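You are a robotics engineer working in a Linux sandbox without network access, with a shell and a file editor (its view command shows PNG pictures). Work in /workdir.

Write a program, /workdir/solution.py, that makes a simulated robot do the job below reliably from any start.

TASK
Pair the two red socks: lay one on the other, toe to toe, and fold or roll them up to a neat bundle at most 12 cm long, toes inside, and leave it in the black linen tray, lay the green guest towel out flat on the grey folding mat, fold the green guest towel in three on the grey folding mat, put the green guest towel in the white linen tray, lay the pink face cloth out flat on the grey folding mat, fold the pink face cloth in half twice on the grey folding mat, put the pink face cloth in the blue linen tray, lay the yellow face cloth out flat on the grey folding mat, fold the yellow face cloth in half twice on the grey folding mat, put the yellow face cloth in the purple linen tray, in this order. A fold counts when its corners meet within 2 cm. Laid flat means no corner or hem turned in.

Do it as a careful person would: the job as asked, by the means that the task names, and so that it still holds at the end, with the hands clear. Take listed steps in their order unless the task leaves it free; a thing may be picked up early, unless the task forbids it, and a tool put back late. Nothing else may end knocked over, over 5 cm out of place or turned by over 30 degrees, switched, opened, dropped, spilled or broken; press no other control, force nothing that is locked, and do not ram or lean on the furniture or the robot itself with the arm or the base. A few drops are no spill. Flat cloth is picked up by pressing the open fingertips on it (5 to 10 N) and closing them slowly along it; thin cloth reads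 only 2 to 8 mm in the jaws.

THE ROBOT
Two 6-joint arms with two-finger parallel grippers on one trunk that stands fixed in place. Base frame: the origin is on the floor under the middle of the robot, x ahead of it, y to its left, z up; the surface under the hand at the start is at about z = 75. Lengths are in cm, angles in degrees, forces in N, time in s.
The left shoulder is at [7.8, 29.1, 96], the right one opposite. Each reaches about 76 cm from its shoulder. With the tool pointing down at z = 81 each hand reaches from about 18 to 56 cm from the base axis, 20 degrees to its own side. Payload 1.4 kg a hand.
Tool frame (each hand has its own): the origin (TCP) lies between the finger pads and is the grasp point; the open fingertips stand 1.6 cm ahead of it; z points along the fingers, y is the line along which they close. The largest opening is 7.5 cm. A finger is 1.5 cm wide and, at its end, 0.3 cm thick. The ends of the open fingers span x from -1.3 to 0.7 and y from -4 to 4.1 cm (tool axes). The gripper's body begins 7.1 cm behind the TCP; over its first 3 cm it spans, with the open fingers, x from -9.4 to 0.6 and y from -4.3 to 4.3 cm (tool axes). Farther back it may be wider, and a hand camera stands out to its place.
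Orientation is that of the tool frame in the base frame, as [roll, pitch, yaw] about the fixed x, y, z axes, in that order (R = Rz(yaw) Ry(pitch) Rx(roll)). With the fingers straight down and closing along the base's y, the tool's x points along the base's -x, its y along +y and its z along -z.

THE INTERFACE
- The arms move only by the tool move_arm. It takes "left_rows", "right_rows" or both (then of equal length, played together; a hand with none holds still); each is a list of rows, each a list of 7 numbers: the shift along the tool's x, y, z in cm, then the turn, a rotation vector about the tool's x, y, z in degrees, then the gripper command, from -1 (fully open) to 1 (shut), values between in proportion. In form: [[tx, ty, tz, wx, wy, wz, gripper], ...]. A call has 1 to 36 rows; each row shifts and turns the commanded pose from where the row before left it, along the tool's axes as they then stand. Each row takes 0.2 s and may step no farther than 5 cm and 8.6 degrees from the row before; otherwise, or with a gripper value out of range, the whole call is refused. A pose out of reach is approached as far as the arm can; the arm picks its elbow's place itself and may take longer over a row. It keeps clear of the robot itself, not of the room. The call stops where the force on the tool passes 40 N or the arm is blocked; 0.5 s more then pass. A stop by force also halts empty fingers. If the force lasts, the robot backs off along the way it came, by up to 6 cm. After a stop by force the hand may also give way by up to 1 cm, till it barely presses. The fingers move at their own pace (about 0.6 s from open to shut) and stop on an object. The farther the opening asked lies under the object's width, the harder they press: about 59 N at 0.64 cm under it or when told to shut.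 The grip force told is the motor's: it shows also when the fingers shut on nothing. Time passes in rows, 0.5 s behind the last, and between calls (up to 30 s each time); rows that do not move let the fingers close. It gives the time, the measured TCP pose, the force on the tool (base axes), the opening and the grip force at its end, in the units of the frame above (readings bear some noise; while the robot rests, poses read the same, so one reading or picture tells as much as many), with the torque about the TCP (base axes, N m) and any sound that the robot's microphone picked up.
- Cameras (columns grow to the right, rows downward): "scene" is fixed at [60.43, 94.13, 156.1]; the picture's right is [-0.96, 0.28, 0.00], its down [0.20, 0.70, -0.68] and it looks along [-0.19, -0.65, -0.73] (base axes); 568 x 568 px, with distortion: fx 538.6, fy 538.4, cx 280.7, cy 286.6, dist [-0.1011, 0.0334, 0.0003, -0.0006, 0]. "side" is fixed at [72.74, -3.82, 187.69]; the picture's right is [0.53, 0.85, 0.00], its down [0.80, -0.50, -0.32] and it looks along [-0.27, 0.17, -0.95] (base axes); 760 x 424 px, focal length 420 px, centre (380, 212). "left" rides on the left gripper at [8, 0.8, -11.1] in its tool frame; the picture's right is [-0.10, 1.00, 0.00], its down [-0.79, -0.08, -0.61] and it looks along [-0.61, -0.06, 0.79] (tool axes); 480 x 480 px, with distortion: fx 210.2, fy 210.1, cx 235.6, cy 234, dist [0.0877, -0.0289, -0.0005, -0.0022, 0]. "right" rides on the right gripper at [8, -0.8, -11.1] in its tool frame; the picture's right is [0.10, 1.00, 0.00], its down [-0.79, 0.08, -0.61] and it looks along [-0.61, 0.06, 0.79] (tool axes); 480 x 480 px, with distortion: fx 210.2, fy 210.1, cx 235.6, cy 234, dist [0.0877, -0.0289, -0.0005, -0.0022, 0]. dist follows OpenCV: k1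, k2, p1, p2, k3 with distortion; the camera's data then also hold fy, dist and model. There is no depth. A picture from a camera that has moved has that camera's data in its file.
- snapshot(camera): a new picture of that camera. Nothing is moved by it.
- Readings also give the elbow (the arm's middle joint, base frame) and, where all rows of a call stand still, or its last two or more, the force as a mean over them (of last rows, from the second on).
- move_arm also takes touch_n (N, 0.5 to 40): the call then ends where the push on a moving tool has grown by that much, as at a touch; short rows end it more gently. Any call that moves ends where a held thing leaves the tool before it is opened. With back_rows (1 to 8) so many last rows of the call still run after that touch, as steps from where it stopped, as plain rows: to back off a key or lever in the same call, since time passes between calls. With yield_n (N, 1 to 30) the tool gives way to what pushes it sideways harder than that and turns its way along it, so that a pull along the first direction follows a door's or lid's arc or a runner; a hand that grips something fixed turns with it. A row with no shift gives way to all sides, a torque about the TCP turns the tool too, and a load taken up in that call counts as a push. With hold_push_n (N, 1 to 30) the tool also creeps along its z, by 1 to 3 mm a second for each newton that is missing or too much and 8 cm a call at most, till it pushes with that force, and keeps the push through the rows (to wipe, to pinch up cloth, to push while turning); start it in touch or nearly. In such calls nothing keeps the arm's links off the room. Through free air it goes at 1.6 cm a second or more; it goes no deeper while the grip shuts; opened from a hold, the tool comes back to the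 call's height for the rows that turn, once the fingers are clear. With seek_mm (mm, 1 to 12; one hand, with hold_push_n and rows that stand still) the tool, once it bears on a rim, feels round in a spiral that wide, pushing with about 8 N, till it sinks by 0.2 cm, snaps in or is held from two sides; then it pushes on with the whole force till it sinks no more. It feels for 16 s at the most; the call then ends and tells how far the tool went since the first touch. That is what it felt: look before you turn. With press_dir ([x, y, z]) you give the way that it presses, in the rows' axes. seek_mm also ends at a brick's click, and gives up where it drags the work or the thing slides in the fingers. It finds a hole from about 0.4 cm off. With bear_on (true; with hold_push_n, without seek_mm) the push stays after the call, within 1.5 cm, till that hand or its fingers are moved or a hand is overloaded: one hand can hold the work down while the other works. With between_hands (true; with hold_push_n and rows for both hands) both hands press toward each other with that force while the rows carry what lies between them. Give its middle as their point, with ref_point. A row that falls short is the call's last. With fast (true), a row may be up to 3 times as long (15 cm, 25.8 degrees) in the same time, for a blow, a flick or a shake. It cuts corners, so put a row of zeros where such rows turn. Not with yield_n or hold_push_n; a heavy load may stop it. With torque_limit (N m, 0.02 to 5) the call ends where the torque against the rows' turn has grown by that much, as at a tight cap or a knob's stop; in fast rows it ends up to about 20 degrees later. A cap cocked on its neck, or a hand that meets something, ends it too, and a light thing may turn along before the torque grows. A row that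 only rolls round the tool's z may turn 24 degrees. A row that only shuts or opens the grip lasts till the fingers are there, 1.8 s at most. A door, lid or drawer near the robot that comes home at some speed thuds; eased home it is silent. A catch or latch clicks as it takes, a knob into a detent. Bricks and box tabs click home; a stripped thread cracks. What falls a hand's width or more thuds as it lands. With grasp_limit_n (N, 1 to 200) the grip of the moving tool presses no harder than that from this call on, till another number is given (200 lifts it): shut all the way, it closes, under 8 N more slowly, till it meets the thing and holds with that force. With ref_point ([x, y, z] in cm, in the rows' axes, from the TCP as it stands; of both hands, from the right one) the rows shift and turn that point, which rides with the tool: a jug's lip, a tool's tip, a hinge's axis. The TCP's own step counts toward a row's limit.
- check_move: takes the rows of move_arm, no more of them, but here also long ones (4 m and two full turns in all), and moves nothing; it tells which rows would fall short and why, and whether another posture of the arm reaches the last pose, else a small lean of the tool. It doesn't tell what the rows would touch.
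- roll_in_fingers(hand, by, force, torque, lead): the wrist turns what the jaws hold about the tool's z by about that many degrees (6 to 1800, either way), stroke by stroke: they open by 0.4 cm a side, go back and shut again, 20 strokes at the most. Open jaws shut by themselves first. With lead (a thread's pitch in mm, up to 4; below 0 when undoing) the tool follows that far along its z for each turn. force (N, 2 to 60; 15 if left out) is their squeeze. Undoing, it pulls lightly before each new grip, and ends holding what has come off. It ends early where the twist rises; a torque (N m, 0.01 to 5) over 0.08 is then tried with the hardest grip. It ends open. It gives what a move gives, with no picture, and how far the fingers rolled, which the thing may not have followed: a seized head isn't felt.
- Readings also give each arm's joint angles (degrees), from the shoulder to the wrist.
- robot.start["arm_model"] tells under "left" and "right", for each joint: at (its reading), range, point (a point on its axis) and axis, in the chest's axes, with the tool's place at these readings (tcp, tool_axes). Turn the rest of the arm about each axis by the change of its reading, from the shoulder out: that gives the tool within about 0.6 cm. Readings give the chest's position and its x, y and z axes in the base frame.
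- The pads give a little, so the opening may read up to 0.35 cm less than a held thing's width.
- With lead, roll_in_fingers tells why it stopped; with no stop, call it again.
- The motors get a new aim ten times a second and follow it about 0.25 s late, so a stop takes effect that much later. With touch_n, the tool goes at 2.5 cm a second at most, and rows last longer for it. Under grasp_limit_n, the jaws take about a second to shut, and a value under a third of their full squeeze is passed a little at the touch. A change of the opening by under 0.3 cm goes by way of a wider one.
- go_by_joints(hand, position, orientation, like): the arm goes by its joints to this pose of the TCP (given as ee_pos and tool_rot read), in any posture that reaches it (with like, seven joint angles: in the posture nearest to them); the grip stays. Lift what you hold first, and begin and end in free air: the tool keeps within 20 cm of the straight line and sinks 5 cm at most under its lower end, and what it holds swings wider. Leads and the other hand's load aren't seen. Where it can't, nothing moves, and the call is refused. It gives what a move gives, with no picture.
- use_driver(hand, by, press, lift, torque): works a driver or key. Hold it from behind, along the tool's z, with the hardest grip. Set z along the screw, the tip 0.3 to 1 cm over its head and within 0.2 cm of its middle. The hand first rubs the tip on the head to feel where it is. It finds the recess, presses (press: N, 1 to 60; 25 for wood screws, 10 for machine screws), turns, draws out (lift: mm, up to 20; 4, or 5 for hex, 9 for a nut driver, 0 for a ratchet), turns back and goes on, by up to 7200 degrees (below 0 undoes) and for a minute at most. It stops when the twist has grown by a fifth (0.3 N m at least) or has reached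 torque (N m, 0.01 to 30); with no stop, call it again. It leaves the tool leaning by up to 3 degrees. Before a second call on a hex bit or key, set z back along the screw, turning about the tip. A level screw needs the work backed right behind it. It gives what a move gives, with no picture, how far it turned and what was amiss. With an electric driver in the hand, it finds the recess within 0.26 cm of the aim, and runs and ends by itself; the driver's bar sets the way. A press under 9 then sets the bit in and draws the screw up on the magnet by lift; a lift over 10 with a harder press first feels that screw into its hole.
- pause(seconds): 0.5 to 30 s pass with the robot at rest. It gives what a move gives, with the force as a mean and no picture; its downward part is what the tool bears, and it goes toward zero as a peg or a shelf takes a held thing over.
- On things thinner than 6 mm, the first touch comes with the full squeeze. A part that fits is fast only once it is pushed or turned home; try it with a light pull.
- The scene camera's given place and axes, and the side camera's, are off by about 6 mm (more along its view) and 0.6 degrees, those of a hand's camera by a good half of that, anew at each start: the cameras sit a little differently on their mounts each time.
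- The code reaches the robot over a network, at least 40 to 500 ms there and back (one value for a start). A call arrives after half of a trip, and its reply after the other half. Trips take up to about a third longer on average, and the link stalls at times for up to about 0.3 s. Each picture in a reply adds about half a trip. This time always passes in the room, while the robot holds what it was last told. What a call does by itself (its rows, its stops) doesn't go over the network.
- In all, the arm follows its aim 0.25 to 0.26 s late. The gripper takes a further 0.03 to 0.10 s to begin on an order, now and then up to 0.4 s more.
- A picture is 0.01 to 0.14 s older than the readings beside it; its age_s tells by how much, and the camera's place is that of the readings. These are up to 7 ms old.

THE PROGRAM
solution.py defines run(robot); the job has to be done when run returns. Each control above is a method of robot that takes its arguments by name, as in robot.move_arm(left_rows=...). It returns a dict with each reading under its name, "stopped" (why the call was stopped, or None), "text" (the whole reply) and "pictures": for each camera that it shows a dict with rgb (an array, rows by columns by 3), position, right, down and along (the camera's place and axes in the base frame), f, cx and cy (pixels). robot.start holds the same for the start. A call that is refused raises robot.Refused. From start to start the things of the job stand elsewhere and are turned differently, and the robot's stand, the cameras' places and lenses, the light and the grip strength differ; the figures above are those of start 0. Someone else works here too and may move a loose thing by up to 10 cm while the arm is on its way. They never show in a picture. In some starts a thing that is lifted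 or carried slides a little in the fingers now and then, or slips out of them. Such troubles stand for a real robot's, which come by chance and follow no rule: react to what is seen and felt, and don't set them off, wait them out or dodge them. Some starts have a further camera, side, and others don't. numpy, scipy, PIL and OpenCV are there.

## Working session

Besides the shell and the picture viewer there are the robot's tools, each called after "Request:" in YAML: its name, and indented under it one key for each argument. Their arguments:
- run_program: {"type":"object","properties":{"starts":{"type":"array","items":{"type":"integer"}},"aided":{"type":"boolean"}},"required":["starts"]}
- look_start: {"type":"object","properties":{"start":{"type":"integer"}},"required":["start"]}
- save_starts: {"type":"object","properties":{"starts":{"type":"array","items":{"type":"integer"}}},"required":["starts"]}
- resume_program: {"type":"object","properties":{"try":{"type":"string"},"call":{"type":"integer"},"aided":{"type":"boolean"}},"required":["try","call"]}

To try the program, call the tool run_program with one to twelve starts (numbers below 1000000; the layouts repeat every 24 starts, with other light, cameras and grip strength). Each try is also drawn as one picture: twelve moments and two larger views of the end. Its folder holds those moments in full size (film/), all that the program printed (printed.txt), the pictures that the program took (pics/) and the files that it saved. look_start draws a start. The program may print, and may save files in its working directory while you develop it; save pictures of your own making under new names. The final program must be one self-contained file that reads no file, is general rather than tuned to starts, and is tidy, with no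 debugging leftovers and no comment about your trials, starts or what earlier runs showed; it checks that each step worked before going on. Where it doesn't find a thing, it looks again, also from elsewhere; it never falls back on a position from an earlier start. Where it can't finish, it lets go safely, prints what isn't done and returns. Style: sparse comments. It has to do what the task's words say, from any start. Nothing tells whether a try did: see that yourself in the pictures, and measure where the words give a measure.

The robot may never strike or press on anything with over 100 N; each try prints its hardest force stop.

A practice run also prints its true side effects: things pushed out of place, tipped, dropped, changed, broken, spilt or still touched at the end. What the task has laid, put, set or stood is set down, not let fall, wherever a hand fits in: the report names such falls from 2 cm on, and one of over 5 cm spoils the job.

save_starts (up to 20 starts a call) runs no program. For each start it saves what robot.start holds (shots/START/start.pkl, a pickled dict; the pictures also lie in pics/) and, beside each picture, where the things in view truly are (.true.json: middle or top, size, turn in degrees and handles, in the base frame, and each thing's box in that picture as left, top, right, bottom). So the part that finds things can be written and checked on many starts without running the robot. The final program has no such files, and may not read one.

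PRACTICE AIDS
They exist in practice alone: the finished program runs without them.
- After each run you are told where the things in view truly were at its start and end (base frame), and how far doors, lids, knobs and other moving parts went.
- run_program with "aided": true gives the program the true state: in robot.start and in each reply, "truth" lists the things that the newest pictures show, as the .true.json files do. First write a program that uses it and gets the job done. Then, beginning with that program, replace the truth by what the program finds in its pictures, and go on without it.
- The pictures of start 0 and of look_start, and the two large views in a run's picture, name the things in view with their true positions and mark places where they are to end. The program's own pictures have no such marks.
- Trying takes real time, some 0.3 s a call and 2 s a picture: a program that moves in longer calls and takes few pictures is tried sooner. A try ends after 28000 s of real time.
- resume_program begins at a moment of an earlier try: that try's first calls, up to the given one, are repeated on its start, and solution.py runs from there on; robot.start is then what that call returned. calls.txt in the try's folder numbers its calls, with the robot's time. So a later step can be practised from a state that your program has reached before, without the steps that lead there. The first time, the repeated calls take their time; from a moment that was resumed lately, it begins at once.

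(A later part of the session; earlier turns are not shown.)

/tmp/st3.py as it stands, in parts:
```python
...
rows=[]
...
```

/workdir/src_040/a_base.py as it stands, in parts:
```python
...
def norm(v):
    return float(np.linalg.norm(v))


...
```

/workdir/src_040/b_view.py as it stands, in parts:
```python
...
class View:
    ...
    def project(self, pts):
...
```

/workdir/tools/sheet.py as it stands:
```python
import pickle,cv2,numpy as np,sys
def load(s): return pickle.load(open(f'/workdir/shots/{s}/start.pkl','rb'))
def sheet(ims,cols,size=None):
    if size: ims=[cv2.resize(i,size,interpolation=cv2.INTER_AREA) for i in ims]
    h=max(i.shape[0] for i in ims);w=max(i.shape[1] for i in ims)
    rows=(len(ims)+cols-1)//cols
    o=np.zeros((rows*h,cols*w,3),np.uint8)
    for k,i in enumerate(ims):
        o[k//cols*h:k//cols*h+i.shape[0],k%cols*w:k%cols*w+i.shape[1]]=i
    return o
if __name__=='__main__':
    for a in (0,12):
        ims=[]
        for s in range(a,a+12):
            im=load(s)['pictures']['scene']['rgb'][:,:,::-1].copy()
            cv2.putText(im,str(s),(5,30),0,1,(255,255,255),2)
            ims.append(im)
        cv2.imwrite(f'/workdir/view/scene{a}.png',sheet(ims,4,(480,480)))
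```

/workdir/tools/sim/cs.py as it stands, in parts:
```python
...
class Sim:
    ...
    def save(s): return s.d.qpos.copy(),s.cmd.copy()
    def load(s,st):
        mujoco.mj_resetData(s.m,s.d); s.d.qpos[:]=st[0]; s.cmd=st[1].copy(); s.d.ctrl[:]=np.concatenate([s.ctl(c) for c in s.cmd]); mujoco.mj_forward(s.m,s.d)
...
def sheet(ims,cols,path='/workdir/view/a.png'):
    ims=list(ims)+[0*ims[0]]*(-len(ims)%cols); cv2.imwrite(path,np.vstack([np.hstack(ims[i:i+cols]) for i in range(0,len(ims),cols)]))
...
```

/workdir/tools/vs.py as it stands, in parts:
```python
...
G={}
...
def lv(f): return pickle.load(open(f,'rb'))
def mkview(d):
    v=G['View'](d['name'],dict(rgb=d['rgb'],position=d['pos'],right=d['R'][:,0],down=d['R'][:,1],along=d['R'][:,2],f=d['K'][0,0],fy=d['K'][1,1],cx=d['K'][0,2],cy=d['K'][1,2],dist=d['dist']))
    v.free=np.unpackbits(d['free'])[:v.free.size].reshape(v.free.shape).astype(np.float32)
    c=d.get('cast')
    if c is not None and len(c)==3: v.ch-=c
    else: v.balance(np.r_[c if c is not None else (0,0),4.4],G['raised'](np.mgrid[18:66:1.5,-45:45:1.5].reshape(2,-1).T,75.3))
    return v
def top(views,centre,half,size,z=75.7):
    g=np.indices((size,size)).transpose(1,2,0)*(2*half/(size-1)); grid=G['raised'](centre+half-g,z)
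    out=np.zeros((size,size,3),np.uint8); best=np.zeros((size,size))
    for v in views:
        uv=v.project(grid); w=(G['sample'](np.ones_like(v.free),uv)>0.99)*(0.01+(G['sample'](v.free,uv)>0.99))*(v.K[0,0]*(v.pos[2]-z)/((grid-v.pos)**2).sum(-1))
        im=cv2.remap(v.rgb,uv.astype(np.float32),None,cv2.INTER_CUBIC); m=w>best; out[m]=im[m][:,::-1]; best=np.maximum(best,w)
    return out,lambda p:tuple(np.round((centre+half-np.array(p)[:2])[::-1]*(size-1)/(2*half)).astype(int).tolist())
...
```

```bash
cd /workdir; cat /tmp/tw2.py; echo; python3 /tmp/tw2.py 2>&1 | tail -40; cat /tmp/top.py; for s in 145 149 151 165 166; do tail -3 runs/040_start$s/say.txt | grep -o '^\[#[0-9]* [0-9/]*\]' | tail -1; grep 'DONE socks' runs/040_start$s/say.txt; done
```

```text
import json,glob,numpy as np,sys
np.set_printoptions(precision=1,suppress=True,linewidth=200,floatmode='fixed',sign=' ')
rows=[]
for p in sys.argv[1:]:
 for f in sorted(glob.glob('runs/%s_start*/res.jsonl'%p)):
    R=[json.loads(l) for l in open(f)]
    for i,r in enumerate(R):
        if r['what']=='third' and r['C'] and 'C0' in r and 'grips' in r:
            w=np.array(r['way']); q0=np.array(r['q0']); C0=np.array(r['C0']); C=np.array(r['C']); q=np.array(r['quad'])
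            o=np.argsort(C0[:,:2]@w); s0=np.argsort(q0@w); s=np.argsort(q@w); base=(q0[s0[:2]]@w).mean()
            if (C0[o[:2],:2]@w-base).mean()<5: continue
            fl=o[:2][np.argsort(C0[o[:2],0])]; en=o[2:][np.argsort(C0[o[2:],0])]; c1=s[:2][np.argsort(q[s[:2],0])]; c2=s[2:][np.argsort(q[s[2:],0])]; c0=s0[:2][np.argsort(q0[s0[:2],0])]
            for j in (0,1):
                a=C0[fl[j],:2]@w; mv=(q[c1[j]]-q0[c0[j]])@w
                rows.append([int(p),r['no'],j,C0[fl[j],2]-75.3,a-q0[c0[j]]@w,C0[en[j],:2]@w-a,q[c2[j]]@w-a,mv,C[fl[j],:2]@w-a,C[fl[j],2]-75.3,(q[c2[j]]-C[fl[j],:2])@w,(C[en[j],:2]-q[c1[j]])@w,np.linalg.norm(q[c2[j]]-C[fl[j],:2]),np.linalg.norm(C[en[j],:2]-q[c1[j]])])
rows=np.array(rows); print('run no far | z0 flap rest clear cr1moved pushed z1 | dA dB |A| |B|')
for j in (0,1):
    m=rows[rows[:,2]==j]; print(m[np.argsort(m[:,3])])

run no far | z0 flap rest clear cr1moved pushed z1 | dA dB |A| |B|
Traceback (most recent call last):
  File "/tmp/tw2.py", line 18, in <module>
    m=rows[rows[:,2]==j]; print(m[np.argsort(m[:,3])])
           ~~~~^^^^^
IndexError: too many indices for array: array is 1-dimensional, but 2 were indexed
def top_corner(view, colour, quad, k, z, LEVEL=0.5, THR=0.62, LEN=45):
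    """Where the top layer ends at corner k, by the shadows under its hems; and how rumpled it lies there."""
    axes, cell, margin = np.array([unit(quad[(k + s) % 4] - quad[k]) for s in (1, -1)]), 0.1, 12
    grid = quad[k] + cell * (np.indices((115, 115)).transpose(1, 2, 0) - margin) @ axes
    uv = view.project(raised(grid, z))
    shade = sample(np.log(view.rgb.sum(2, dtype=np.float32) + 12), uv)
    off = likeness(sample(view.ch, uv), colour) < 0.2
    runs, lines = [], 0
    for axis in (0, 1):
        dark = ndimage.gaussian_filter(shade, np.roll((1.5, 2.5), axis), order=np.roll((2, 0), axis))
        noise = np.median(np.abs(dark[~off])) * 1.5
        edge = np.maximum(np.clip(dark / (LEVEL*0.01+3*noise) , 0, 1), off).astype(np.float32)
        edge = ndimage.maximum_filter1d(edge, 3, axis)
        lines = np.maximum(lines, edge)
        best = 0
        for slope in np.arange(-0.3, 0.31, 0.05):
            ray = cv2.line(np.zeros((2 * LEN + 1,) * 2, np.float32), (LEN, LEN), (2 * LEN, LEN + round(slope * LEN)), 1.0)
            best = np.maximum(best, cv2.filter2D(edge, -1, (ray.T if axis else ray) / ray.sum()))
        runs.append(best)
    score = np.minimum(*runs)[:62, :62]
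    depth = np.indices(score.shape).sum(0)
    i, j = np.unravel_index(np.argmax((score > THR) * (depth + 25 * score)), score.shape)
    ripple = float((lines[i + 8:i + 45, j + 8:j + 45] > 0.9).mean())
    return grid[i, j], ripple, (shade, lines, i, j)
[#46 91/1301] DONE socks
[#45 108/1346] DONE socks
[#46 92/1171] DONE socks
[#46 86/1032] DONE socks
[#45 90/1069] DONE socks
```

```bash
cd /workdir; python3 /tmp/tw2.py 031 040 2>&1 | tail -44; for s in 145 149 151 165 166; do grep -o '^\[#[0-9]* [0-9/]*\]' runs/040_start$s/say.txt| tail -1; done; ls /tmp/*.py; ls runs/0{30,31,40}_*/v/*_corner.pkl | wc -l
```

```text
run no far | z0 flap rest clear cr1moved pushed z1 | dA dB |A| |B|
[[ 40.0 165.0   0.0   0.7  12.4  13.9   0.2   0.0  -0.9   2.1   1.1   0.2   1.1   0.4]
 [ 40.0 145.0   0.0   0.7  11.9  15.3   0.6   0.1   0.2   0.8   0.5   1.1   0.5   2.0]
 [ 31.0 122.0   0.0   0.9  10.7  15.7   0.6  -3.5  -4.2   0.8   4.8   3.3   4.9   3.3]
 [ 31.0 122.0   0.0   0.9  11.5  15.3   1.7  -1.2  -1.3   0.8   3.0   2.6   3.0   2.6]
 [ 31.0 130.0   0.0   0.9  12.2  14.9   1.7  -0.1  -0.5   0.9   2.2   0.8   2.3   1.4]
 [ 40.0 151.0   0.0   0.9  11.2  17.2   1.9  -0.0   0.3   0.9   1.6  -0.4   1.7   2.1]
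 [ 31.0 128.0   0.0   0.9  11.7  13.9   2.1  -0.8  -2.9   0.9   5.0   3.0   5.0   3.9]
 [ 31.0 128.0   0.0   1.0  12.7  13.5   1.0   0.0  -0.5   0.9   1.5   1.8   1.8   2.1]
 [ 40.0 166.0   0.0   1.1  12.0  14.9   0.9  -0.0   0.3   1.0   0.6   1.7   0.7   3.4]
 [ 31.0 130.0   0.0   2.1  11.8  15.8   1.2  -0.4  -2.9   1.6   4.2   0.8   4.6   0.9]
 [ 31.0 122.0   0.0   2.2  11.1  16.6   3.7  -0.5  -5.0   1.6   8.7   2.6   8.7   3.3]
 [ 31.0 125.0   0.0   2.2  11.4  15.0  -1.0  -3.0  -2.9   1.6   1.9   1.7   2.2   1.7]
 [ 31.0 125.0   0.0   2.3  11.7  15.0  -3.7  -2.7  -5.9   2.3   2.2   3.8   2.5   6.7]
 [ 31.0 130.0   0.0   3.0  10.4  15.8   3.2  -0.1  -3.7   1.8   7.0   2.5   6.9   3.6]]
[[ 40.0 145.0   1.0   0.9  12.7  13.2   0.3   0.8  -0.8   2.8   1.2   1.2   2.3   1.2]
 [ 31.0 125.0   1.0   1.0  12.3  14.1   1.0   0.4  -0.3   1.0   1.3   0.7   1.3   1.9]
 [ 40.0 151.0   1.0   1.4  11.8  14.6   0.7  -1.3  -1.2   2.7   1.9   2.1   2.5   2.6]
 [ 31.0 122.0   1.0   1.6  11.5  15.3   1.7  -0.6  -2.1   0.9   3.8   1.2   4.0   1.5]
 [ 31.0 130.0   1.0   1.6  11.0  16.0   1.0  -1.2  -0.4   0.9   1.4   0.1   2.5   0.8]
 [ 31.0 130.0   1.0   1.6  11.3  15.2   2.1  -0.3  -0.4   1.5   2.5   0.7   2.6   0.9]
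 [ 31.0 130.0   1.0   1.7  11.0  16.0   2.4  -0.5  -2.1   2.5   4.5   2.6   4.8   2.6]
 [ 31.0 122.0   1.0   1.9  11.5  15.6   1.7  -0.9  -5.2   1.4   6.9   0.8   7.2   1.5]
 [ 31.0 122.0   1.0   1.9  11.9  14.2   2.2   1.0   0.4   1.4   1.8   0.7   2.0   1.4]
 [ 40.0 165.0   1.0   2.1  11.3  14.0   1.6   0.1  -1.6   1.7   3.2   0.3   3.6   0.6]
 [ 31.0 128.0   1.0   2.3  10.6  15.0   2.0  -0.3   0.6   1.5   1.4   0.7   1.4   0.9]
 [ 31.0 128.0   1.0   2.3  11.9  15.3   0.1  -0.7  -2.6   2.5   2.7   1.8   3.6   1.8]
 [ 40.0 166.0   1.0   2.4  11.4  14.5   1.5  -0.5  -2.4   2.3   3.9   1.3   4.3   1.5]
 [ 31.0 125.0   1.0   2.5  11.1  15.1   0.6   0.5  -2.1   3.1   2.7   1.3   2.8   2.1]]
[#382 860/3802]
[#356 961/3804]
[#376 901/3808]
[#438 1000/3802]
[#406 936/3804]
/tmp/a.py
/tmp/arm100.py
/tmp/b.py
/tmp/c2.py
/tmp/cal.py
/tmp/cal2.py
/tmp/cl.py
/tmp/cross.py
/tmp/cz.py
/tmp/e.py
/tmp/e1.py
/tmp/e2.py
/tmp/e3.py
/tmp/e4.py
/tmp/ex.py
/tmp/f2.py
/tmp/f3.py
/tmp/f4.py
/tmp/feas2.py
/tmp/fit.py
/tmp/h.py
/tmp/hang.py
/tmp/held.py
/tmp/lg.py
/tmp/m1.py
/tmp/m2.py
/tmp/m3.py
/tmp/m4.py
/tmp/mv.py
/tmp/q.py
/tmp/q2.py
/tmp/quart.py
/tmp/r1.py
/tmp/rel.py
/tmp/s1.py
/tmp/sel.py
/tmp/seq.py
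/tmp/socks.py
/tmp/st2.py
/tmp/st3.py
/tmp/stows.py
/tmp/t.py
/tmp/t1.py
/tmp/t2.py
/tmp/t3.py
/tmp/t4.py
/tmp/third.py
/tmp/top.py
/tmp/tr.py
/tmp/tw.py
/tmp/tw2.py
283
```

```bash
cd /workdir; ls -lt /tmp/*.py | head -8; cat /tmp/t4.py; ls tools; cat tools/ed.py
```

```text
-rw-r--r-- 1 agent agent 1343 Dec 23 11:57 /tmp/tw2.py
-rw-r--r-- 1 agent agent 1871 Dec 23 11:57 /tmp/tw.py
-rw-r--r-- 1 agent agent 1636 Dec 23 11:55 /tmp/st3.py
-rw-r--r-- 1 agent agent 1465 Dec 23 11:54 /tmp/st2.py
-rw-r--r-- 1 agent agent  411 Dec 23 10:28 /tmp/e3.py
-rw-r--r-- 1 agent agent  951 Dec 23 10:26 /tmp/seq.py
-rw-r--r-- 1 agent agent  135 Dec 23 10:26 /tmp/e2.py
-rw-r--r-- 1 agent agent 4552 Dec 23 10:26 /tmp/e1.py
import pickle,json,sys,numpy as np,cv2,collections,glob
sys.path.insert(0,'/workdir/tools')
from vs import *
np.set_printoptions(precision=1,suppress=True,linewidth=220)
N=dict(white=('linen towel',(30,17.2)),black=('linen sock',(16,16)),blue=('linen pink',(15.8,15.8)),purple=('linen yellow',(15.8,15.8)))
S=collections.defaultdict(list); ims=[]; seen=set()
for f in sorted(glob.glob('runs/007_*/v/*.pkl')):
    if 'close' in f or 'extra' in f: continue
    d=lv(f); T=d['T']; m=d['mat']; v=None
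    off=m[:2]-T['grey folding mat']['top'][:2]
    for n,(key,size) in N.items():
        if key not in T: continue
        c=np.array(T[key]['top'][:2])+off; yaw=T[key]['yaw']+90
        if np.linalg.norm(d['views'][0]['pos'][:2]-c)>48 or (f.split('/')[1],n) in seen: continue
        v=v or mkview(d['views'][0])
        if (G['sample'](v.free,v.project(G['raised'](G['rectangle'](c,yaw,size),78)))<0.99).sum()>(n=="white"): continue
        seen.add((f.split('/')[1],n))
        sc,p,y=G['Tray'](n,size).locate([v],c,26)
        P=G['Patch']([v],n,c,26,78,0.25); sc2,p2,y2=P.fit_rectangle(size,yaw+np.arange(-6,7.))
        print(f[9:],n,(v.pos[:2]-c),round(sc,2),p-c,G['wrap'](y-yaw,90),'rim',round(sc2,2),p2-c)
        im,px=top([v],c,20,260,78); cv2.polylines(im,[np.array([px(q) for q in G['rectangle'](p,y,size)])],True,(0,255,0),1)
        ims.append(im)
cv2.imwrite('view/a.png',sheet(ims[:24],6))
calls.py
corners.py
ed.py
fake.py
feas.py
feas2.py
feas3.py
feas4.py
feas5.py
fitc.py
flat.py
hem.py
hem2.py
lay.py
lg.py
pinches.py
pk.py
q1.py
q2.py
q3.py
q4.py
replay.py
res.py
sel.py
sh.sh
sheet.py
sim
slow.py
state.py
vs.py
zoom.py
def sub(f,*pairs):
    s=open('/workdir/src/'+f).read()
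    for a,b in zip(pairs[::2],pairs[1::2]):
        assert s.count(a)==1,(f,a,s.count(a)); s=s.replace(a,b)
    open('/workdir/src/'+f,'w').write(s)
def cut(f,a,b,new):
    s=open('/workdir/src/'+f).read(); i=s.index(a); j=s.index(b,i) if b else len(s); open('/workdir/src/'+f,'w').write(s[:i]+new+s[j:])
```

```bash
cd /workdir; cat tools/vs.py; cat tools/fake.py; ls -lt /tmp/*.py | sed -n 8,20p; grep -l top_corner /tmp/*.py tools/*.py
```

```text
"""vs.py COLS SIZE globs...: sheet of kept views; TOP=half (cm) draws them from above around the outline"""
import pickle,glob,sys,cv2,numpy as np,os
sys.path.insert(0,'/workdir/tools')
from sheet import sheet
G={}
exec(''.join(open(f'/workdir/src/{n}.py').read()+'\n' for n in 'a_base b_view c_world d_rig e_see'.split()),G)
def lv(f): return pickle.load(open(f,'rb'))
def mkview(d):
    v=G['View'](d['name'],dict(rgb=d['rgb'],position=d['pos'],right=d['R'][:,0],down=d['R'][:,1],along=d['R'][:,2],f=d['K'][0,0],fy=d['K'][1,1],cx=d['K'][0,2],cy=d['K'][1,2],dist=d['dist']))
    v.free=np.unpackbits(d['free'])[:v.free.size].reshape(v.free.shape).astype(np.float32)
    c=d.get('cast')
    if c is not None and len(c)==3: v.ch-=c
    else: v.balance(np.r_[c if c is not None else (0,0),4.4],G['raised'](np.mgrid[18:66:1.5,-45:45:1.5].reshape(2,-1).T,75.3))
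    return v
def top(views,centre,half,size,z=75.7):
    g=np.indices((size,size)).transpose(1,2,0)*(2*half/(size-1)); grid=G['raised'](centre+half-g,z)
    out=np.zeros((size,size,3),np.uint8); best=np.zeros((size,size))
    for v in views:
        uv=v.project(grid); w=(G['sample'](np.ones_like(v.free),uv)>0.99)*(0.01+(G['sample'](v.free,uv)>0.99))*(v.K[0,0]*(v.pos[2]-z)/((grid-v.pos)**2).sum(-1))
        im=cv2.remap(v.rgb,uv.astype(np.float32),None,cv2.INTER_CUBIC); m=w>best; out[m]=im[m][:,::-1]; best=np.maximum(best,w)
    return out,lambda p:tuple(np.round((centre+half-np.array(p)[:2])[::-1]*(size-1)/(2*half)).astype(int).tolist())
def pic(f,size=None,half=None):
    d=lv(f)
    if half and d['pts']:
        P=np.concatenate(d['pts']); c=(P.max(0)+P.min(0))/2
        im,px=top([mkview(v) for v in d['views']],c,half,size)
        if os.environ.get('GAM'): im=(255*(im/255.)**0.6).astype(np.uint8)
        col=os.path.basename(f)[4:-4]
        if 'grey folding mat' in d['T'] and not os.environ.get('PLAIN'):
            off=d['mat'][:2]-np.array(d['T']['grey folding mat']['top'][:2])
            for n,t in d['T'].items():
                if n.startswith(col) and 'own_corners' in t:
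                    for k,p in enumerate(t['own_corners']): cv2.circle(im,px(np.array(p[:2])+off),3,[(255,0,0),(0,0,0),(255,255,255),(255,0,255)][k],1)
    else:
        im=d['views'][0]['rgb'][:,:,::-1].copy()
        if d['views'][0]['name']!='scene': im=im[::-1,::-1].copy()
        if size: im=cv2.resize(im,(size,size),interpolation=cv2.INTER_AREA)
    cv2.putText(im,f.split('/')[-3].split('_start')[-1]+' '+os.path.basename(f)[:-4]+' #%d'%d['n'],(4,14),0,0.45,(0,255,255),1)
    return im
if __name__=='__main__':
    fs=[f for p in sys.argv[3:] for f in sorted(glob.glob('/workdir/runs/'+p+('' if p.endswith('.pkl') else '.pkl')))]
    cv2.imwrite('/workdir/view/a.png',sheet([pic(f,int(sys.argv[2]),float(os.environ.get('TOP',0))) for f in fs],int(sys.argv[1]))); print(len(fs))
"""dry run of solution.py against a kinematic stand-in with paper-like cloth, to catch crashes"""
import sys,os,json,pickle,time,numpy as np,cv2
from scipy.spatial.transform import Rotation
s=int(sys.argv[1]); G={}
os.system(f'rm -rf /tmp/dry_start{s}'); os.makedirs(f'/tmp/dry_start{s}',exist_ok=True); os.chdir(f'/tmp/dry_start{s}')
exec(open('/workdir/solution.py').read(),G)
H=G['HANDS']; unit=G['unit']; toward=G['toward']
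def rgb(t,g=130): t=G['TINTS'][t] if isinstance(t,str) else t; return [min(255,(g+4)*np.exp(t[0])-4),g,min(255,(g+4)*np.exp(t[1])-4)]
def fill(poly):
    lo=poly.min(0)-1; m=np.zeros((400,400),np.uint8); cv2.fillPoly(m,[np.round((poly-lo)/0.15).astype(np.int32)],1)
    return np.argwhere(m)[:,::-1]*0.15+lo
class Fake:
    class Refused(Exception): pass
    def __init__(self):
        self.start=d=pickle.load(open(f'/workdir/shots/{s}/start.pkl','rb'))
        self.T=T=json.load(open(f'/workdir/shots/{s}/pics/000_scene.true.json'))['things']
        self.P={h:(np.array(d[h+'_ee_pos']),Rotation.from_euler('xyz',d[h+'_tool_rot'],degrees=True).as_matrix()) for h in H}; self.t=0; self.d=dict(d)
        self.C=[]; self.hold={}; self.rays={}
        for t in T:
            if 'own_corners' not in t: continue
            oc=np.array(t['own_corners'])[:,:2]; c=np.array(t['corners'])[:,:2]
            if 'sock' in t['name']:
                n=np.array(t['neck'][:2]); toe=oc[0]; f=unit(oc[1]-oc[0]); w=np.array([f[1],-f[0]])
                poly=np.array([toe+w*2,toe+f*3+w*4,oc[1],oc[2],oc[3],n,toe+f*2-w*1.5])
            else: poly=cv2.convexHull(oc.astype(np.float32))[:,0].astype(float)
            self.C.append(dict(t=t,pts=np.r_[oc,fill(poly)],col=t['name'].split()[0]))
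        self.mat=[t for t in T if 'mat' in t['name']][0]
        for n in d['pictures']: d['pictures'][n]=self.render(n)
        d['truth']=self.truth()
    def truth(self):
        for c in self.C: c['t']['own_corners']=np.c_[c['pts'][:4],[75.6]*4].tolist()
        return json.loads(json.dumps(self.T))
    def tip(self,h): p,R=self.P[h]; return (p+1.6*R[:,2])
    def move_arm(self,**kw):
        r=dict(self.d); r['text']='time_s'; r['pictures']={}; r['stopped']=None; rel={}
        for h in H:
            for row in kw.get(h+'_rows',[]):
                p,R=self.P[h]; k=3 if kw.get('fast') else 1
                assert np.linalg.norm(row[:3])<=5*k and np.linalg.norm(row[3:6])<=8.6*k and -1<=row[6]<=1
                p=p+R@row[:3]; R=R@G['rot'](row[3:6]); self.P[h]=p,R; tp=self.tip(h)
                if row[6]>0.85 and h not in self.hold and tp[2]<77:
                    d=[np.linalg.norm(c['pts']-tp[:2],axis=1).min() for c in self.C]; ks=[k for k in range(len(d)) if d[k]<1.5]
                    if ks: self.hold[h]=(ks,tp,G['heading'](R[:2,1]))
                if row[6]<0.85 and h in self.hold: rel[h]=self.hold.pop(h)+(tp,G['heading'](R[:2,1]))
                r[h+'_finger_gap']=max(0.5*(h in self.hold),(1-row[6])*3.75); r[h+'_gripper_force']=9.0*(row[6]>0.85)
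                q=G['inverse'](h,p,R); sl=np.minimum(q-G['LIMITS'][:,0],G['LIMITS'][:,1]-q).min()
                if sl<-4: print('slack',h,sl.round(),p.round(0),self.t)
            p,R=self.P[h]; r[h+'_ee_pos']=p; r[h+'_tool_rot']=Rotation.from_matrix(R).as_euler('xyz',degrees=True)
        if rel: self.release(list(rel.values()))
        self.t+=0.8+0.2*max(len(v) for k,v in kw.items() if k.endswith('_rows') and isinstance(v,list)); r['time_s']=self.t; self.d=r; r['truth']=self.truth()
        return r
    def release(self,rel):
        a=np.mean([x[1][:2] for x in rel],0); b=np.mean([x[3][:2] for x in rel],0)
        f=sys._getframe(); names={}
        while f: names[f.f_code.co_name]=f.f_locals; f=f.f_back
        for k in rel[0][0]:
            c=self.C[k]; P=c['pts']
            if 'pinch' in names: continue
            if 'turn_over' in names and any(np.linalg.norm(g.spot.haul) for g in names['turn_over']['grips'].values()):
                gs=list(names['turn_over']['grips'].values()); a=np.mean([g.spot.point for g in gs],0)+gs[0].spot.haul; P=P+gs[0].spot.haul; u=unit(b-a); t=(P-(a+b)/2)@u; c['pts']=P-2*np.minimum(t,0)[:,None]*u
            elif 'lay_doubled' in names:
                n=names['lay_doubled']; q=G['rectangle'](n['far']-[13.3,0],np.random.uniform(-2,2),(26.6,25.2)); c['pts']=np.r_[q[[0]],q[[0,3]]-[14,0],q[[3]],fill(q)]
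            elif 'spread' in names:
                size=(25.2,39.3) if c['col']=='green' else (24.5,24.5)
                q=G['rectangle'](b+[size[0]/2-2,0],np.random.uniform(-3,3),size); c['pts']=np.r_[q,fill(q)]
            elif 'drape' in names and c['col']!='red':
                t=names['drape']['tail']; u=unit(b-t); n=G['perp'](u); q=np.array([t,(t+b)/2+8*n,b+2*u,(t+b)/2-6*n]); c['pts']=np.r_[q,fill(q)]
            elif 'turn_over' in names:
                u=unit(b-a); a=a-u*0+np.mean([g.spot.point-g.tip[:2] for g in names['turn_over']['grips'].values()],0); t=(P-(a+b)/2)@u; c['pts']=P-2*np.minimum(t,0)[:,None]*u
            else:
                th=rel[0][4]-rel[0][2] if len(rel)==1 else G['heading'](rel[0][3]-rel[1][3])-G['heading'](rel[0][1]-rel[1][1])
                gs=[names[n]['grips'] for n in('spread','lay_in','stack') if n in names]
                if gs: a=np.mean([g.spot.point for g in gs[0].values()],0)
                c['pts']=(P-a)@G['rot']([0,0,th])[:2,:2].T+b
    def render(self,camera):
        p=dict(self.start['pictures'][camera])
        if camera in self.P:
            p0=np.array(self.start[camera+'_ee_pos']); R0=Rotation.from_euler('xyz',self.start[camera+'_tool_rot'],degrees=True).as_matrix(); q,R=self.P[camera]; D=R@R0.T
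            p['position']=q+D@(p['position']-p0)
            for k in ('right','down','along'): p[k]=D@p[k]
        v=G['View'](camera,p); h,w=p['rgb'].shape[:2]
        if camera not in self.rays: self.rays[camera]=v.ideal(np.indices((w,h)).T.reshape(-1,2))
        d=self.rays[camera]@v.R.T; xy=(v.pos+d*((75.4-v.pos[2])/np.minimum(d[:,2],-1e-3))[:,None])[:,:2]
        tex=np.zeros((1200,700,3),np.uint8); tex[:]=rgb('wood'); pix=lambda x:np.round((x-[-10,-100])/0.16).astype(np.int32)
        cv2.fillPoly(tex,[pix(G['rectangle'](np.array(self.mat['top'][:2]),self.mat['yaw'],self.mat['size']))],rgb('grey'))
        for t in self.T:
            if t['name'].startswith('linen'):
                col={'sock':rgb('grey',25),'towel':rgb('grey',220),'pink':rgb('blue'),'yellow':rgb('purple',90)}[t['name'].split()[1]]
                cv2.fillPoly(tex,[pix(G['rectangle'](np.array(t['top'][:2]),t['yaw'],np.array(t['size'])+0.6))],col)
        for c in self.C:
            m=np.zeros(tex.shape[:2],np.uint8); q=np.clip(pix(c['pts']),0,[699,1199]); m[q[:,1],q[:,0]]=1
            tex[cv2.morphologyEx(m,cv2.MORPH_CLOSE,np.ones((3,3),np.uint8))>0]=rgb(c['col'],70 if c['col']=='red' else 130)
        p['rgb']=cv2.remap(tex,((xy-[-10,-100])/0.16).reshape(h,w,2).astype(np.float32),None,cv2.INTER_LINEAR)
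        return p
    def snapshot(self,camera):
        self.t+=0.4
        return {'pictures':{camera:self.render(camera)},'text':'','truth':self.truth(),'time_s':self.t}
if __name__=='__main__':
    G['View'].fingertips=lambda self,g:g; G['CYCLES']=int(os.environ.get('CYCLES',2)); G['LAST']=float(os.environ.get('LAST',0))
    t0=time.process_time(); G['run'](Fake()); L=[l[:150] for l in open('say.txt').read().split('\n') if any(w in l for w in (sys.argv[2].split(',') if len(sys.argv)>2 else ['PLAN','UPSET','DONE','FAIL','Error','END','ABORT','stack','Failed']))]; print('\n'.join(L[:60])); print('cpu',time.process_time()-t0)
-rw-r--r-- 1 agent agent 4552 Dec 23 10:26 /tmp/e1.py
-rw-r--r-- 1 agent agent  958 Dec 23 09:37 /tmp/socks.py
-rw-r--r-- 1 agent agent  574 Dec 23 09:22 /tmp/rel.py
-rw-r--r-- 1 agent agent 1305 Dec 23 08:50 /tmp/tr.py
-rw-r--r-- 1 agent agent  599 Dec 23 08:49 /tmp/stows.py
-rw-r--r-- 1 agent agent 2348 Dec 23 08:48 /tmp/held.py
-rw-r--r-- 1 agent agent  715 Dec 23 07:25 /tmp/arm100.py
-rw-r--r-- 1 agent agent  336 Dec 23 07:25 /tmp/e4.py
-rw-r--r-- 1 agent agent  936 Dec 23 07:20 /tmp/cross.py
-rw-r--r-- 1 agent agent 1118 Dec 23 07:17 /tmp/hang.py
-rw-r--r-- 1 agent agent  546 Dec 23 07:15 /tmp/lg.py
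-rw-r--r-- 1 agent agent 1443 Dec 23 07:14 /tmp/ex.py
-rw-r--r-- 1 agent agent 1088 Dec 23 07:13 /tmp/cl.py
/tmp/top.py
tools/hem2.py
```

```bash
cd /workdir; export OMP_NUM_THREADS=1; cat > /tmp/ev.py <<'E'
import sys,glob,json,pickle,numpy as np,cv2
sys.path.insert(0,'/workdir/tools')
from vs import *
exec(open('/tmp/top.py').read(),G)
np.set_printoptions(precision=1,suppress=True,linewidth=220,floatmode='fixed',sign=' ')
NAME={'green':'green guest towel','pink':'pink face cloth','yellow':'yellow face cloth'}
def cases(prefixes):
  for p in prefixes:
    for run in sorted(glob.glob('/workdir/runs/%s_start*'%p)):
        try: R=[json.loads(l) for l in open(run+'/res.jsonl')]
        except: continue
        for f in sorted(glob.glob(run+'/v/*_corner.pkl')):
            k=int(f.split('/')[-1][:-11]); rs=[r for r in R if r['k']<k and r['what'] in('half','quarter','mat_quarter','stowed','third','mat_third','part')]
            if rs: yield f,rs[-1]
if __name__=='__main__':
  out=[]
  for f,r in cases(sys.argv[1:]):
    d=lv(f); col=r['name'].split()[0]; T=d['T']
    C=np.array(T[r['name']]['own_corners']); C[:,:2]+=d['mat'][:2]-np.array(T['grey folding mat']['top'][:2])
    out.append(dict(f=f,what=r['what'],col=col,C=C,quad=d['quad'],k=d['corner'],err=r['err'],misfit=r['misfit'],pts=d['pts'][0],z=d['z']))
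  pickle.dump(out,open('/tmp/cases.pkl','wb'))
  import collections; print(collections.Counter((o['what'],o['col']=='green') for o in out))
E
python3 /tmp/ev.py 030 031 040
cat > /tmp/ev2.py <<'E'
exec(open('/tmp/ev.py').read().split("if __name__")[0])
what=sys.argv[1].split(','); green=len(sys.argv)>2 and sys.argv[2]=='g'
cs=[c for c in pickle.load(open('/tmp/cases.pkl','rb')) if c['what'] in what and (c['col']=='green')==green]
ims=[]; rows=[]
for c in cs:
    d=lv(c['f']); v=mkview(d['views'][0]); q=c['quad']; k=c['k']; C=c['C']
    near=C[np.linalg.norm(C[:,:2]-q[k],axis=1)<9]
    if not len(near): continue
    sp=np.linalg.norm(near[:,None,:2]-near[:,:2],axis=-1).max()
    z=75.3+{'half':1.0,'third':1.6}.get(c['what'],2.1)
    t,rip,(shade,lines,i,j)=G['top_corner'](v,c['col'],q,k,z)
    axes=np.array([G['unit'](q[(k+s)%4]-q[k]) for s in (1,-1)]); loc=lambda p:(p-q[k])@np.linalg.inv(axes)
    grid=q[k]+0.05*(np.indices((200,200)).transpose(1,2,0)-40)@axes
    im=cv2.remap(v.rgb,v.project(G['raised'](grid,z)).astype(np.float32),None,cv2.INTER_CUBIC)[:,:,::-1].astype(float); im=np.clip(im*170/np.median(im.max(2)),0,255).astype(np.uint8).copy()
    px=lambda p:tuple(np.round(loc(p)/0.05+40).astype(int)[::-1].tolist())
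    for n,p in enumerate(near[np.argsort(near[:,2])]): cv2.circle(im,px(p[:2]),3,[(255,0,0),(0,160,0),(0,0,0),(255,255,255)][n+4-len(near) if n else 0],1)
    cv2.drawMarker(im,px(t),(0,0,255),0,8); cv2.drawMarker(im,px(q[k]),(0,255,255),0,8)
    cv2.putText(im,'%.1f t%.1f m%.1f r%.2f'%(sp,np.linalg.norm(t-q[k]),c['misfit'],rip),(2,194),0,0.45,(255,255,255),1)
    ims.append((sp,im)); rows.append([sp,np.linalg.norm(t-q[k]),c['misfit'],rip*10,np.linalg.norm(t-near[near[:,2].argmax(),:2])])
ims.sort(key=lambda x:x[0]); rows=np.array(sorted(rows)); print(len(rows))
a=int(os.environ.get('A',0)); cv2.imwrite('/workdir/view/a.png',sheet([x[1] for x in ims][a:a+48],8)); np.save('/tmp/rows.npy',rows)
E
python3 /tmp/ev2.py quarter
```

```text
Counter({('half', False): 130, ('third', True): 48, ('stowed', True): 42, ('quarter', False): 33, ('stowed', False): 27, ('mat_quarter', False): 3})
33
```

View /workdir/view/a.png

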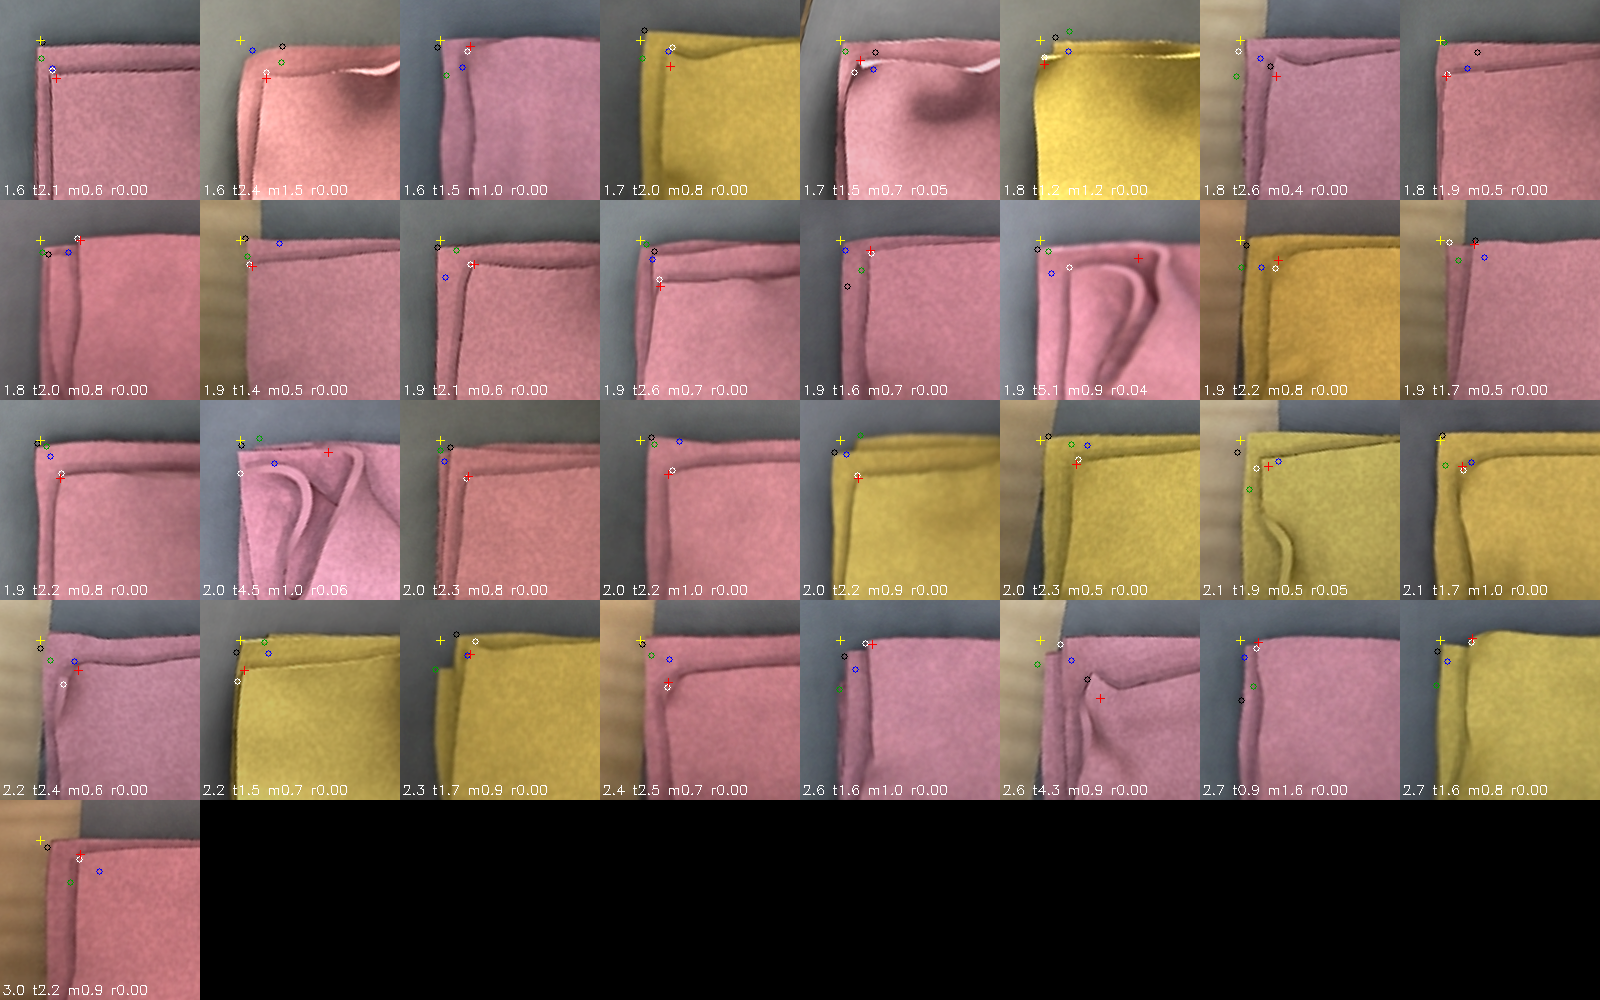

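```bash
cd /workdir; export OMP_NUM_THREADS=1; A=82 python3 /tmp/ev2.py half; python3 -c "
import numpy as np
r=np.load('/tmp/rows.npy'); print(np.quantile(r[:,4],[.25,.5,.75,.9,.95]).round(2)); print(np.quantile(r[:,0],[.1,.25,.5,.75,.9,.95]).round(2))"; cat /tmp/st3.py; cat /tmp/st2.py
```

```text
130
[0.29 0.54 0.81 1.06 1.38]
[0.73 1.04 1.5  1.93 2.29 2.52]
import json,glob,numpy as np,sys
np.set_printoptions(precision=1,suppress=True,linewidth=220,floatmode='fixed',sign=' ')
rows=[]
for f in sorted(glob.glob('/workdir/runs/%s_start*/res.jsonl'%sys.argv[1])):
    R=[json.loads(l) for l in open(f)]; L=None
    for i,r in enumerate(R):
        if r['what']=='half' and r['C']:
            C0=np.array(r['C0'])[:,:2]; w=np.array(r['way']); s=-np.array([-w[1],w[0]])
            o=np.argsort(C0@w); st=o[:2][np.argsort(-C0[o[:2]]@s)]; mv=o[2:][np.argsort(-C0[o[2:]]@s)]
            L=[st[0],mv[0],mv[1],st[1]]
        if r['what'] in('mat_quarter','stowed') and r['C'] and 'face' in r['name']:
            T={x.get('tag',x['what']):x for x in R[max(0,i-6):i] if x['what'] in('track','pinch')}
            out=list(r['grips'].values())[0][2]; s0=-np.array([np.cos(np.radians(out)),np.sin(np.radians(out)),0]); s1=-np.r_[r['way'],0]; s1/=np.linalg.norm(s1)
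            def rel(C,s): C=np.array(C)[L]; return (C[1:]-C[0])@s
            a=rel(r['C0'],s0); V=r['V']
            H=np.array(T['hang']['C'])[L]; d=np.linalg.norm(H-T['hang']['tip'],axis=1)
            row=[rel(T['slid']['C'],s0)-a,rel(T['shut']['C'],s0)-a,rel(T['hang']['C'],np.array([0,0,-1.]))-a,rel(T['laid']['C'],s1)-a,rel(r['C'],s1)-a]
            mv=((np.array(T['slid']['C'])-r['C0'])[L[0]]@s0,(np.array(T['shut']['C'])-r['C0'])[L[0]]@s0,(np.array(r['C'])-T['laid']['C'])[L[0]]@s1)
            print(r['no'],r['what'][:3],'b%.1f h%d r%.1f o%.1f gap %.1f'%(V['sbite'],V['hdip'],V['run'],V['open'],T['pinch']['gap']),*row,'L1 moved',np.array(mv),'hang %.1f'%d[0]); rows.append(row)
print(np.mean(rows,0)); print(np.std(rows,0))
import json,glob,numpy as np,sys
np.set_printoptions(precision=1,suppress=True,linewidth=220,floatmode='fixed',sign=' ')
for f in sorted(glob.glob('/workdir/runs/%s_start*/res.jsonl'%sys.argv[1])):
    R=[json.loads(l) for l in open(f)]; L=None
    for i,r in enumerate(R):
        if r['what']=='half' and r['C']:
            C0=np.array(r['C0'])[:,:2]; C=np.array(r['C'])[:,:2]; w=np.array(r['way']); s=-np.array([-w[1],w[0]])
            o=np.argsort(C0@w); st=o[:2][np.argsort(-C0[o[:2]]@s)]; mv=o[2:][np.argsort(-C0[o[2:]]@s)]
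            L=st[0],mv[0],mv[1],st[1]; B=np.array([w,s]).T; h=(C[L[1]]-C[L[0]])@B,(C[L[2]]-C[L[3]])@B
            print('\n%3d k%3d tuck %.1f sh %.1f | L2-L1 %s L3-L4 %s'%(r['no'],r['k'],r['V']['tuck'],r['V']['short'],h[0],h[1]),end='')
        if r['what'] in('quarter','mat_quarter','stowed') and r['C'] and 'face' in r['name']:
            Q=np.array(r['C']); q=np.array(r['quad'])
            if r['what']!='quarter':
                s=-np.array(r['way']); s/=np.linalg.norm(s); w=np.array([-s[1],s[0]]); B=np.array([w,s]).T
            D=(Q[:,:2]-Q[L[0],:2])@B; V=r['V']
            g=[x['gap'] for x in R[:i] if x['what']=='pinch'][-1]
            print('\n      %-8s %-22s gap %.2f L2 %s L3 %s L4 %s z %s err %.1f'%(r['what'][:8],' '.join('%s%s'%(k[:2],V[k]) for k in (('inset','wide','past') if r['what']=='quarter' else ('sbite','hdip','run','open')) if k in V),g,D[L[1]],D[L[2]],D[L[3]],Q[list(L),2]-75.3,r['err']),end='')
```

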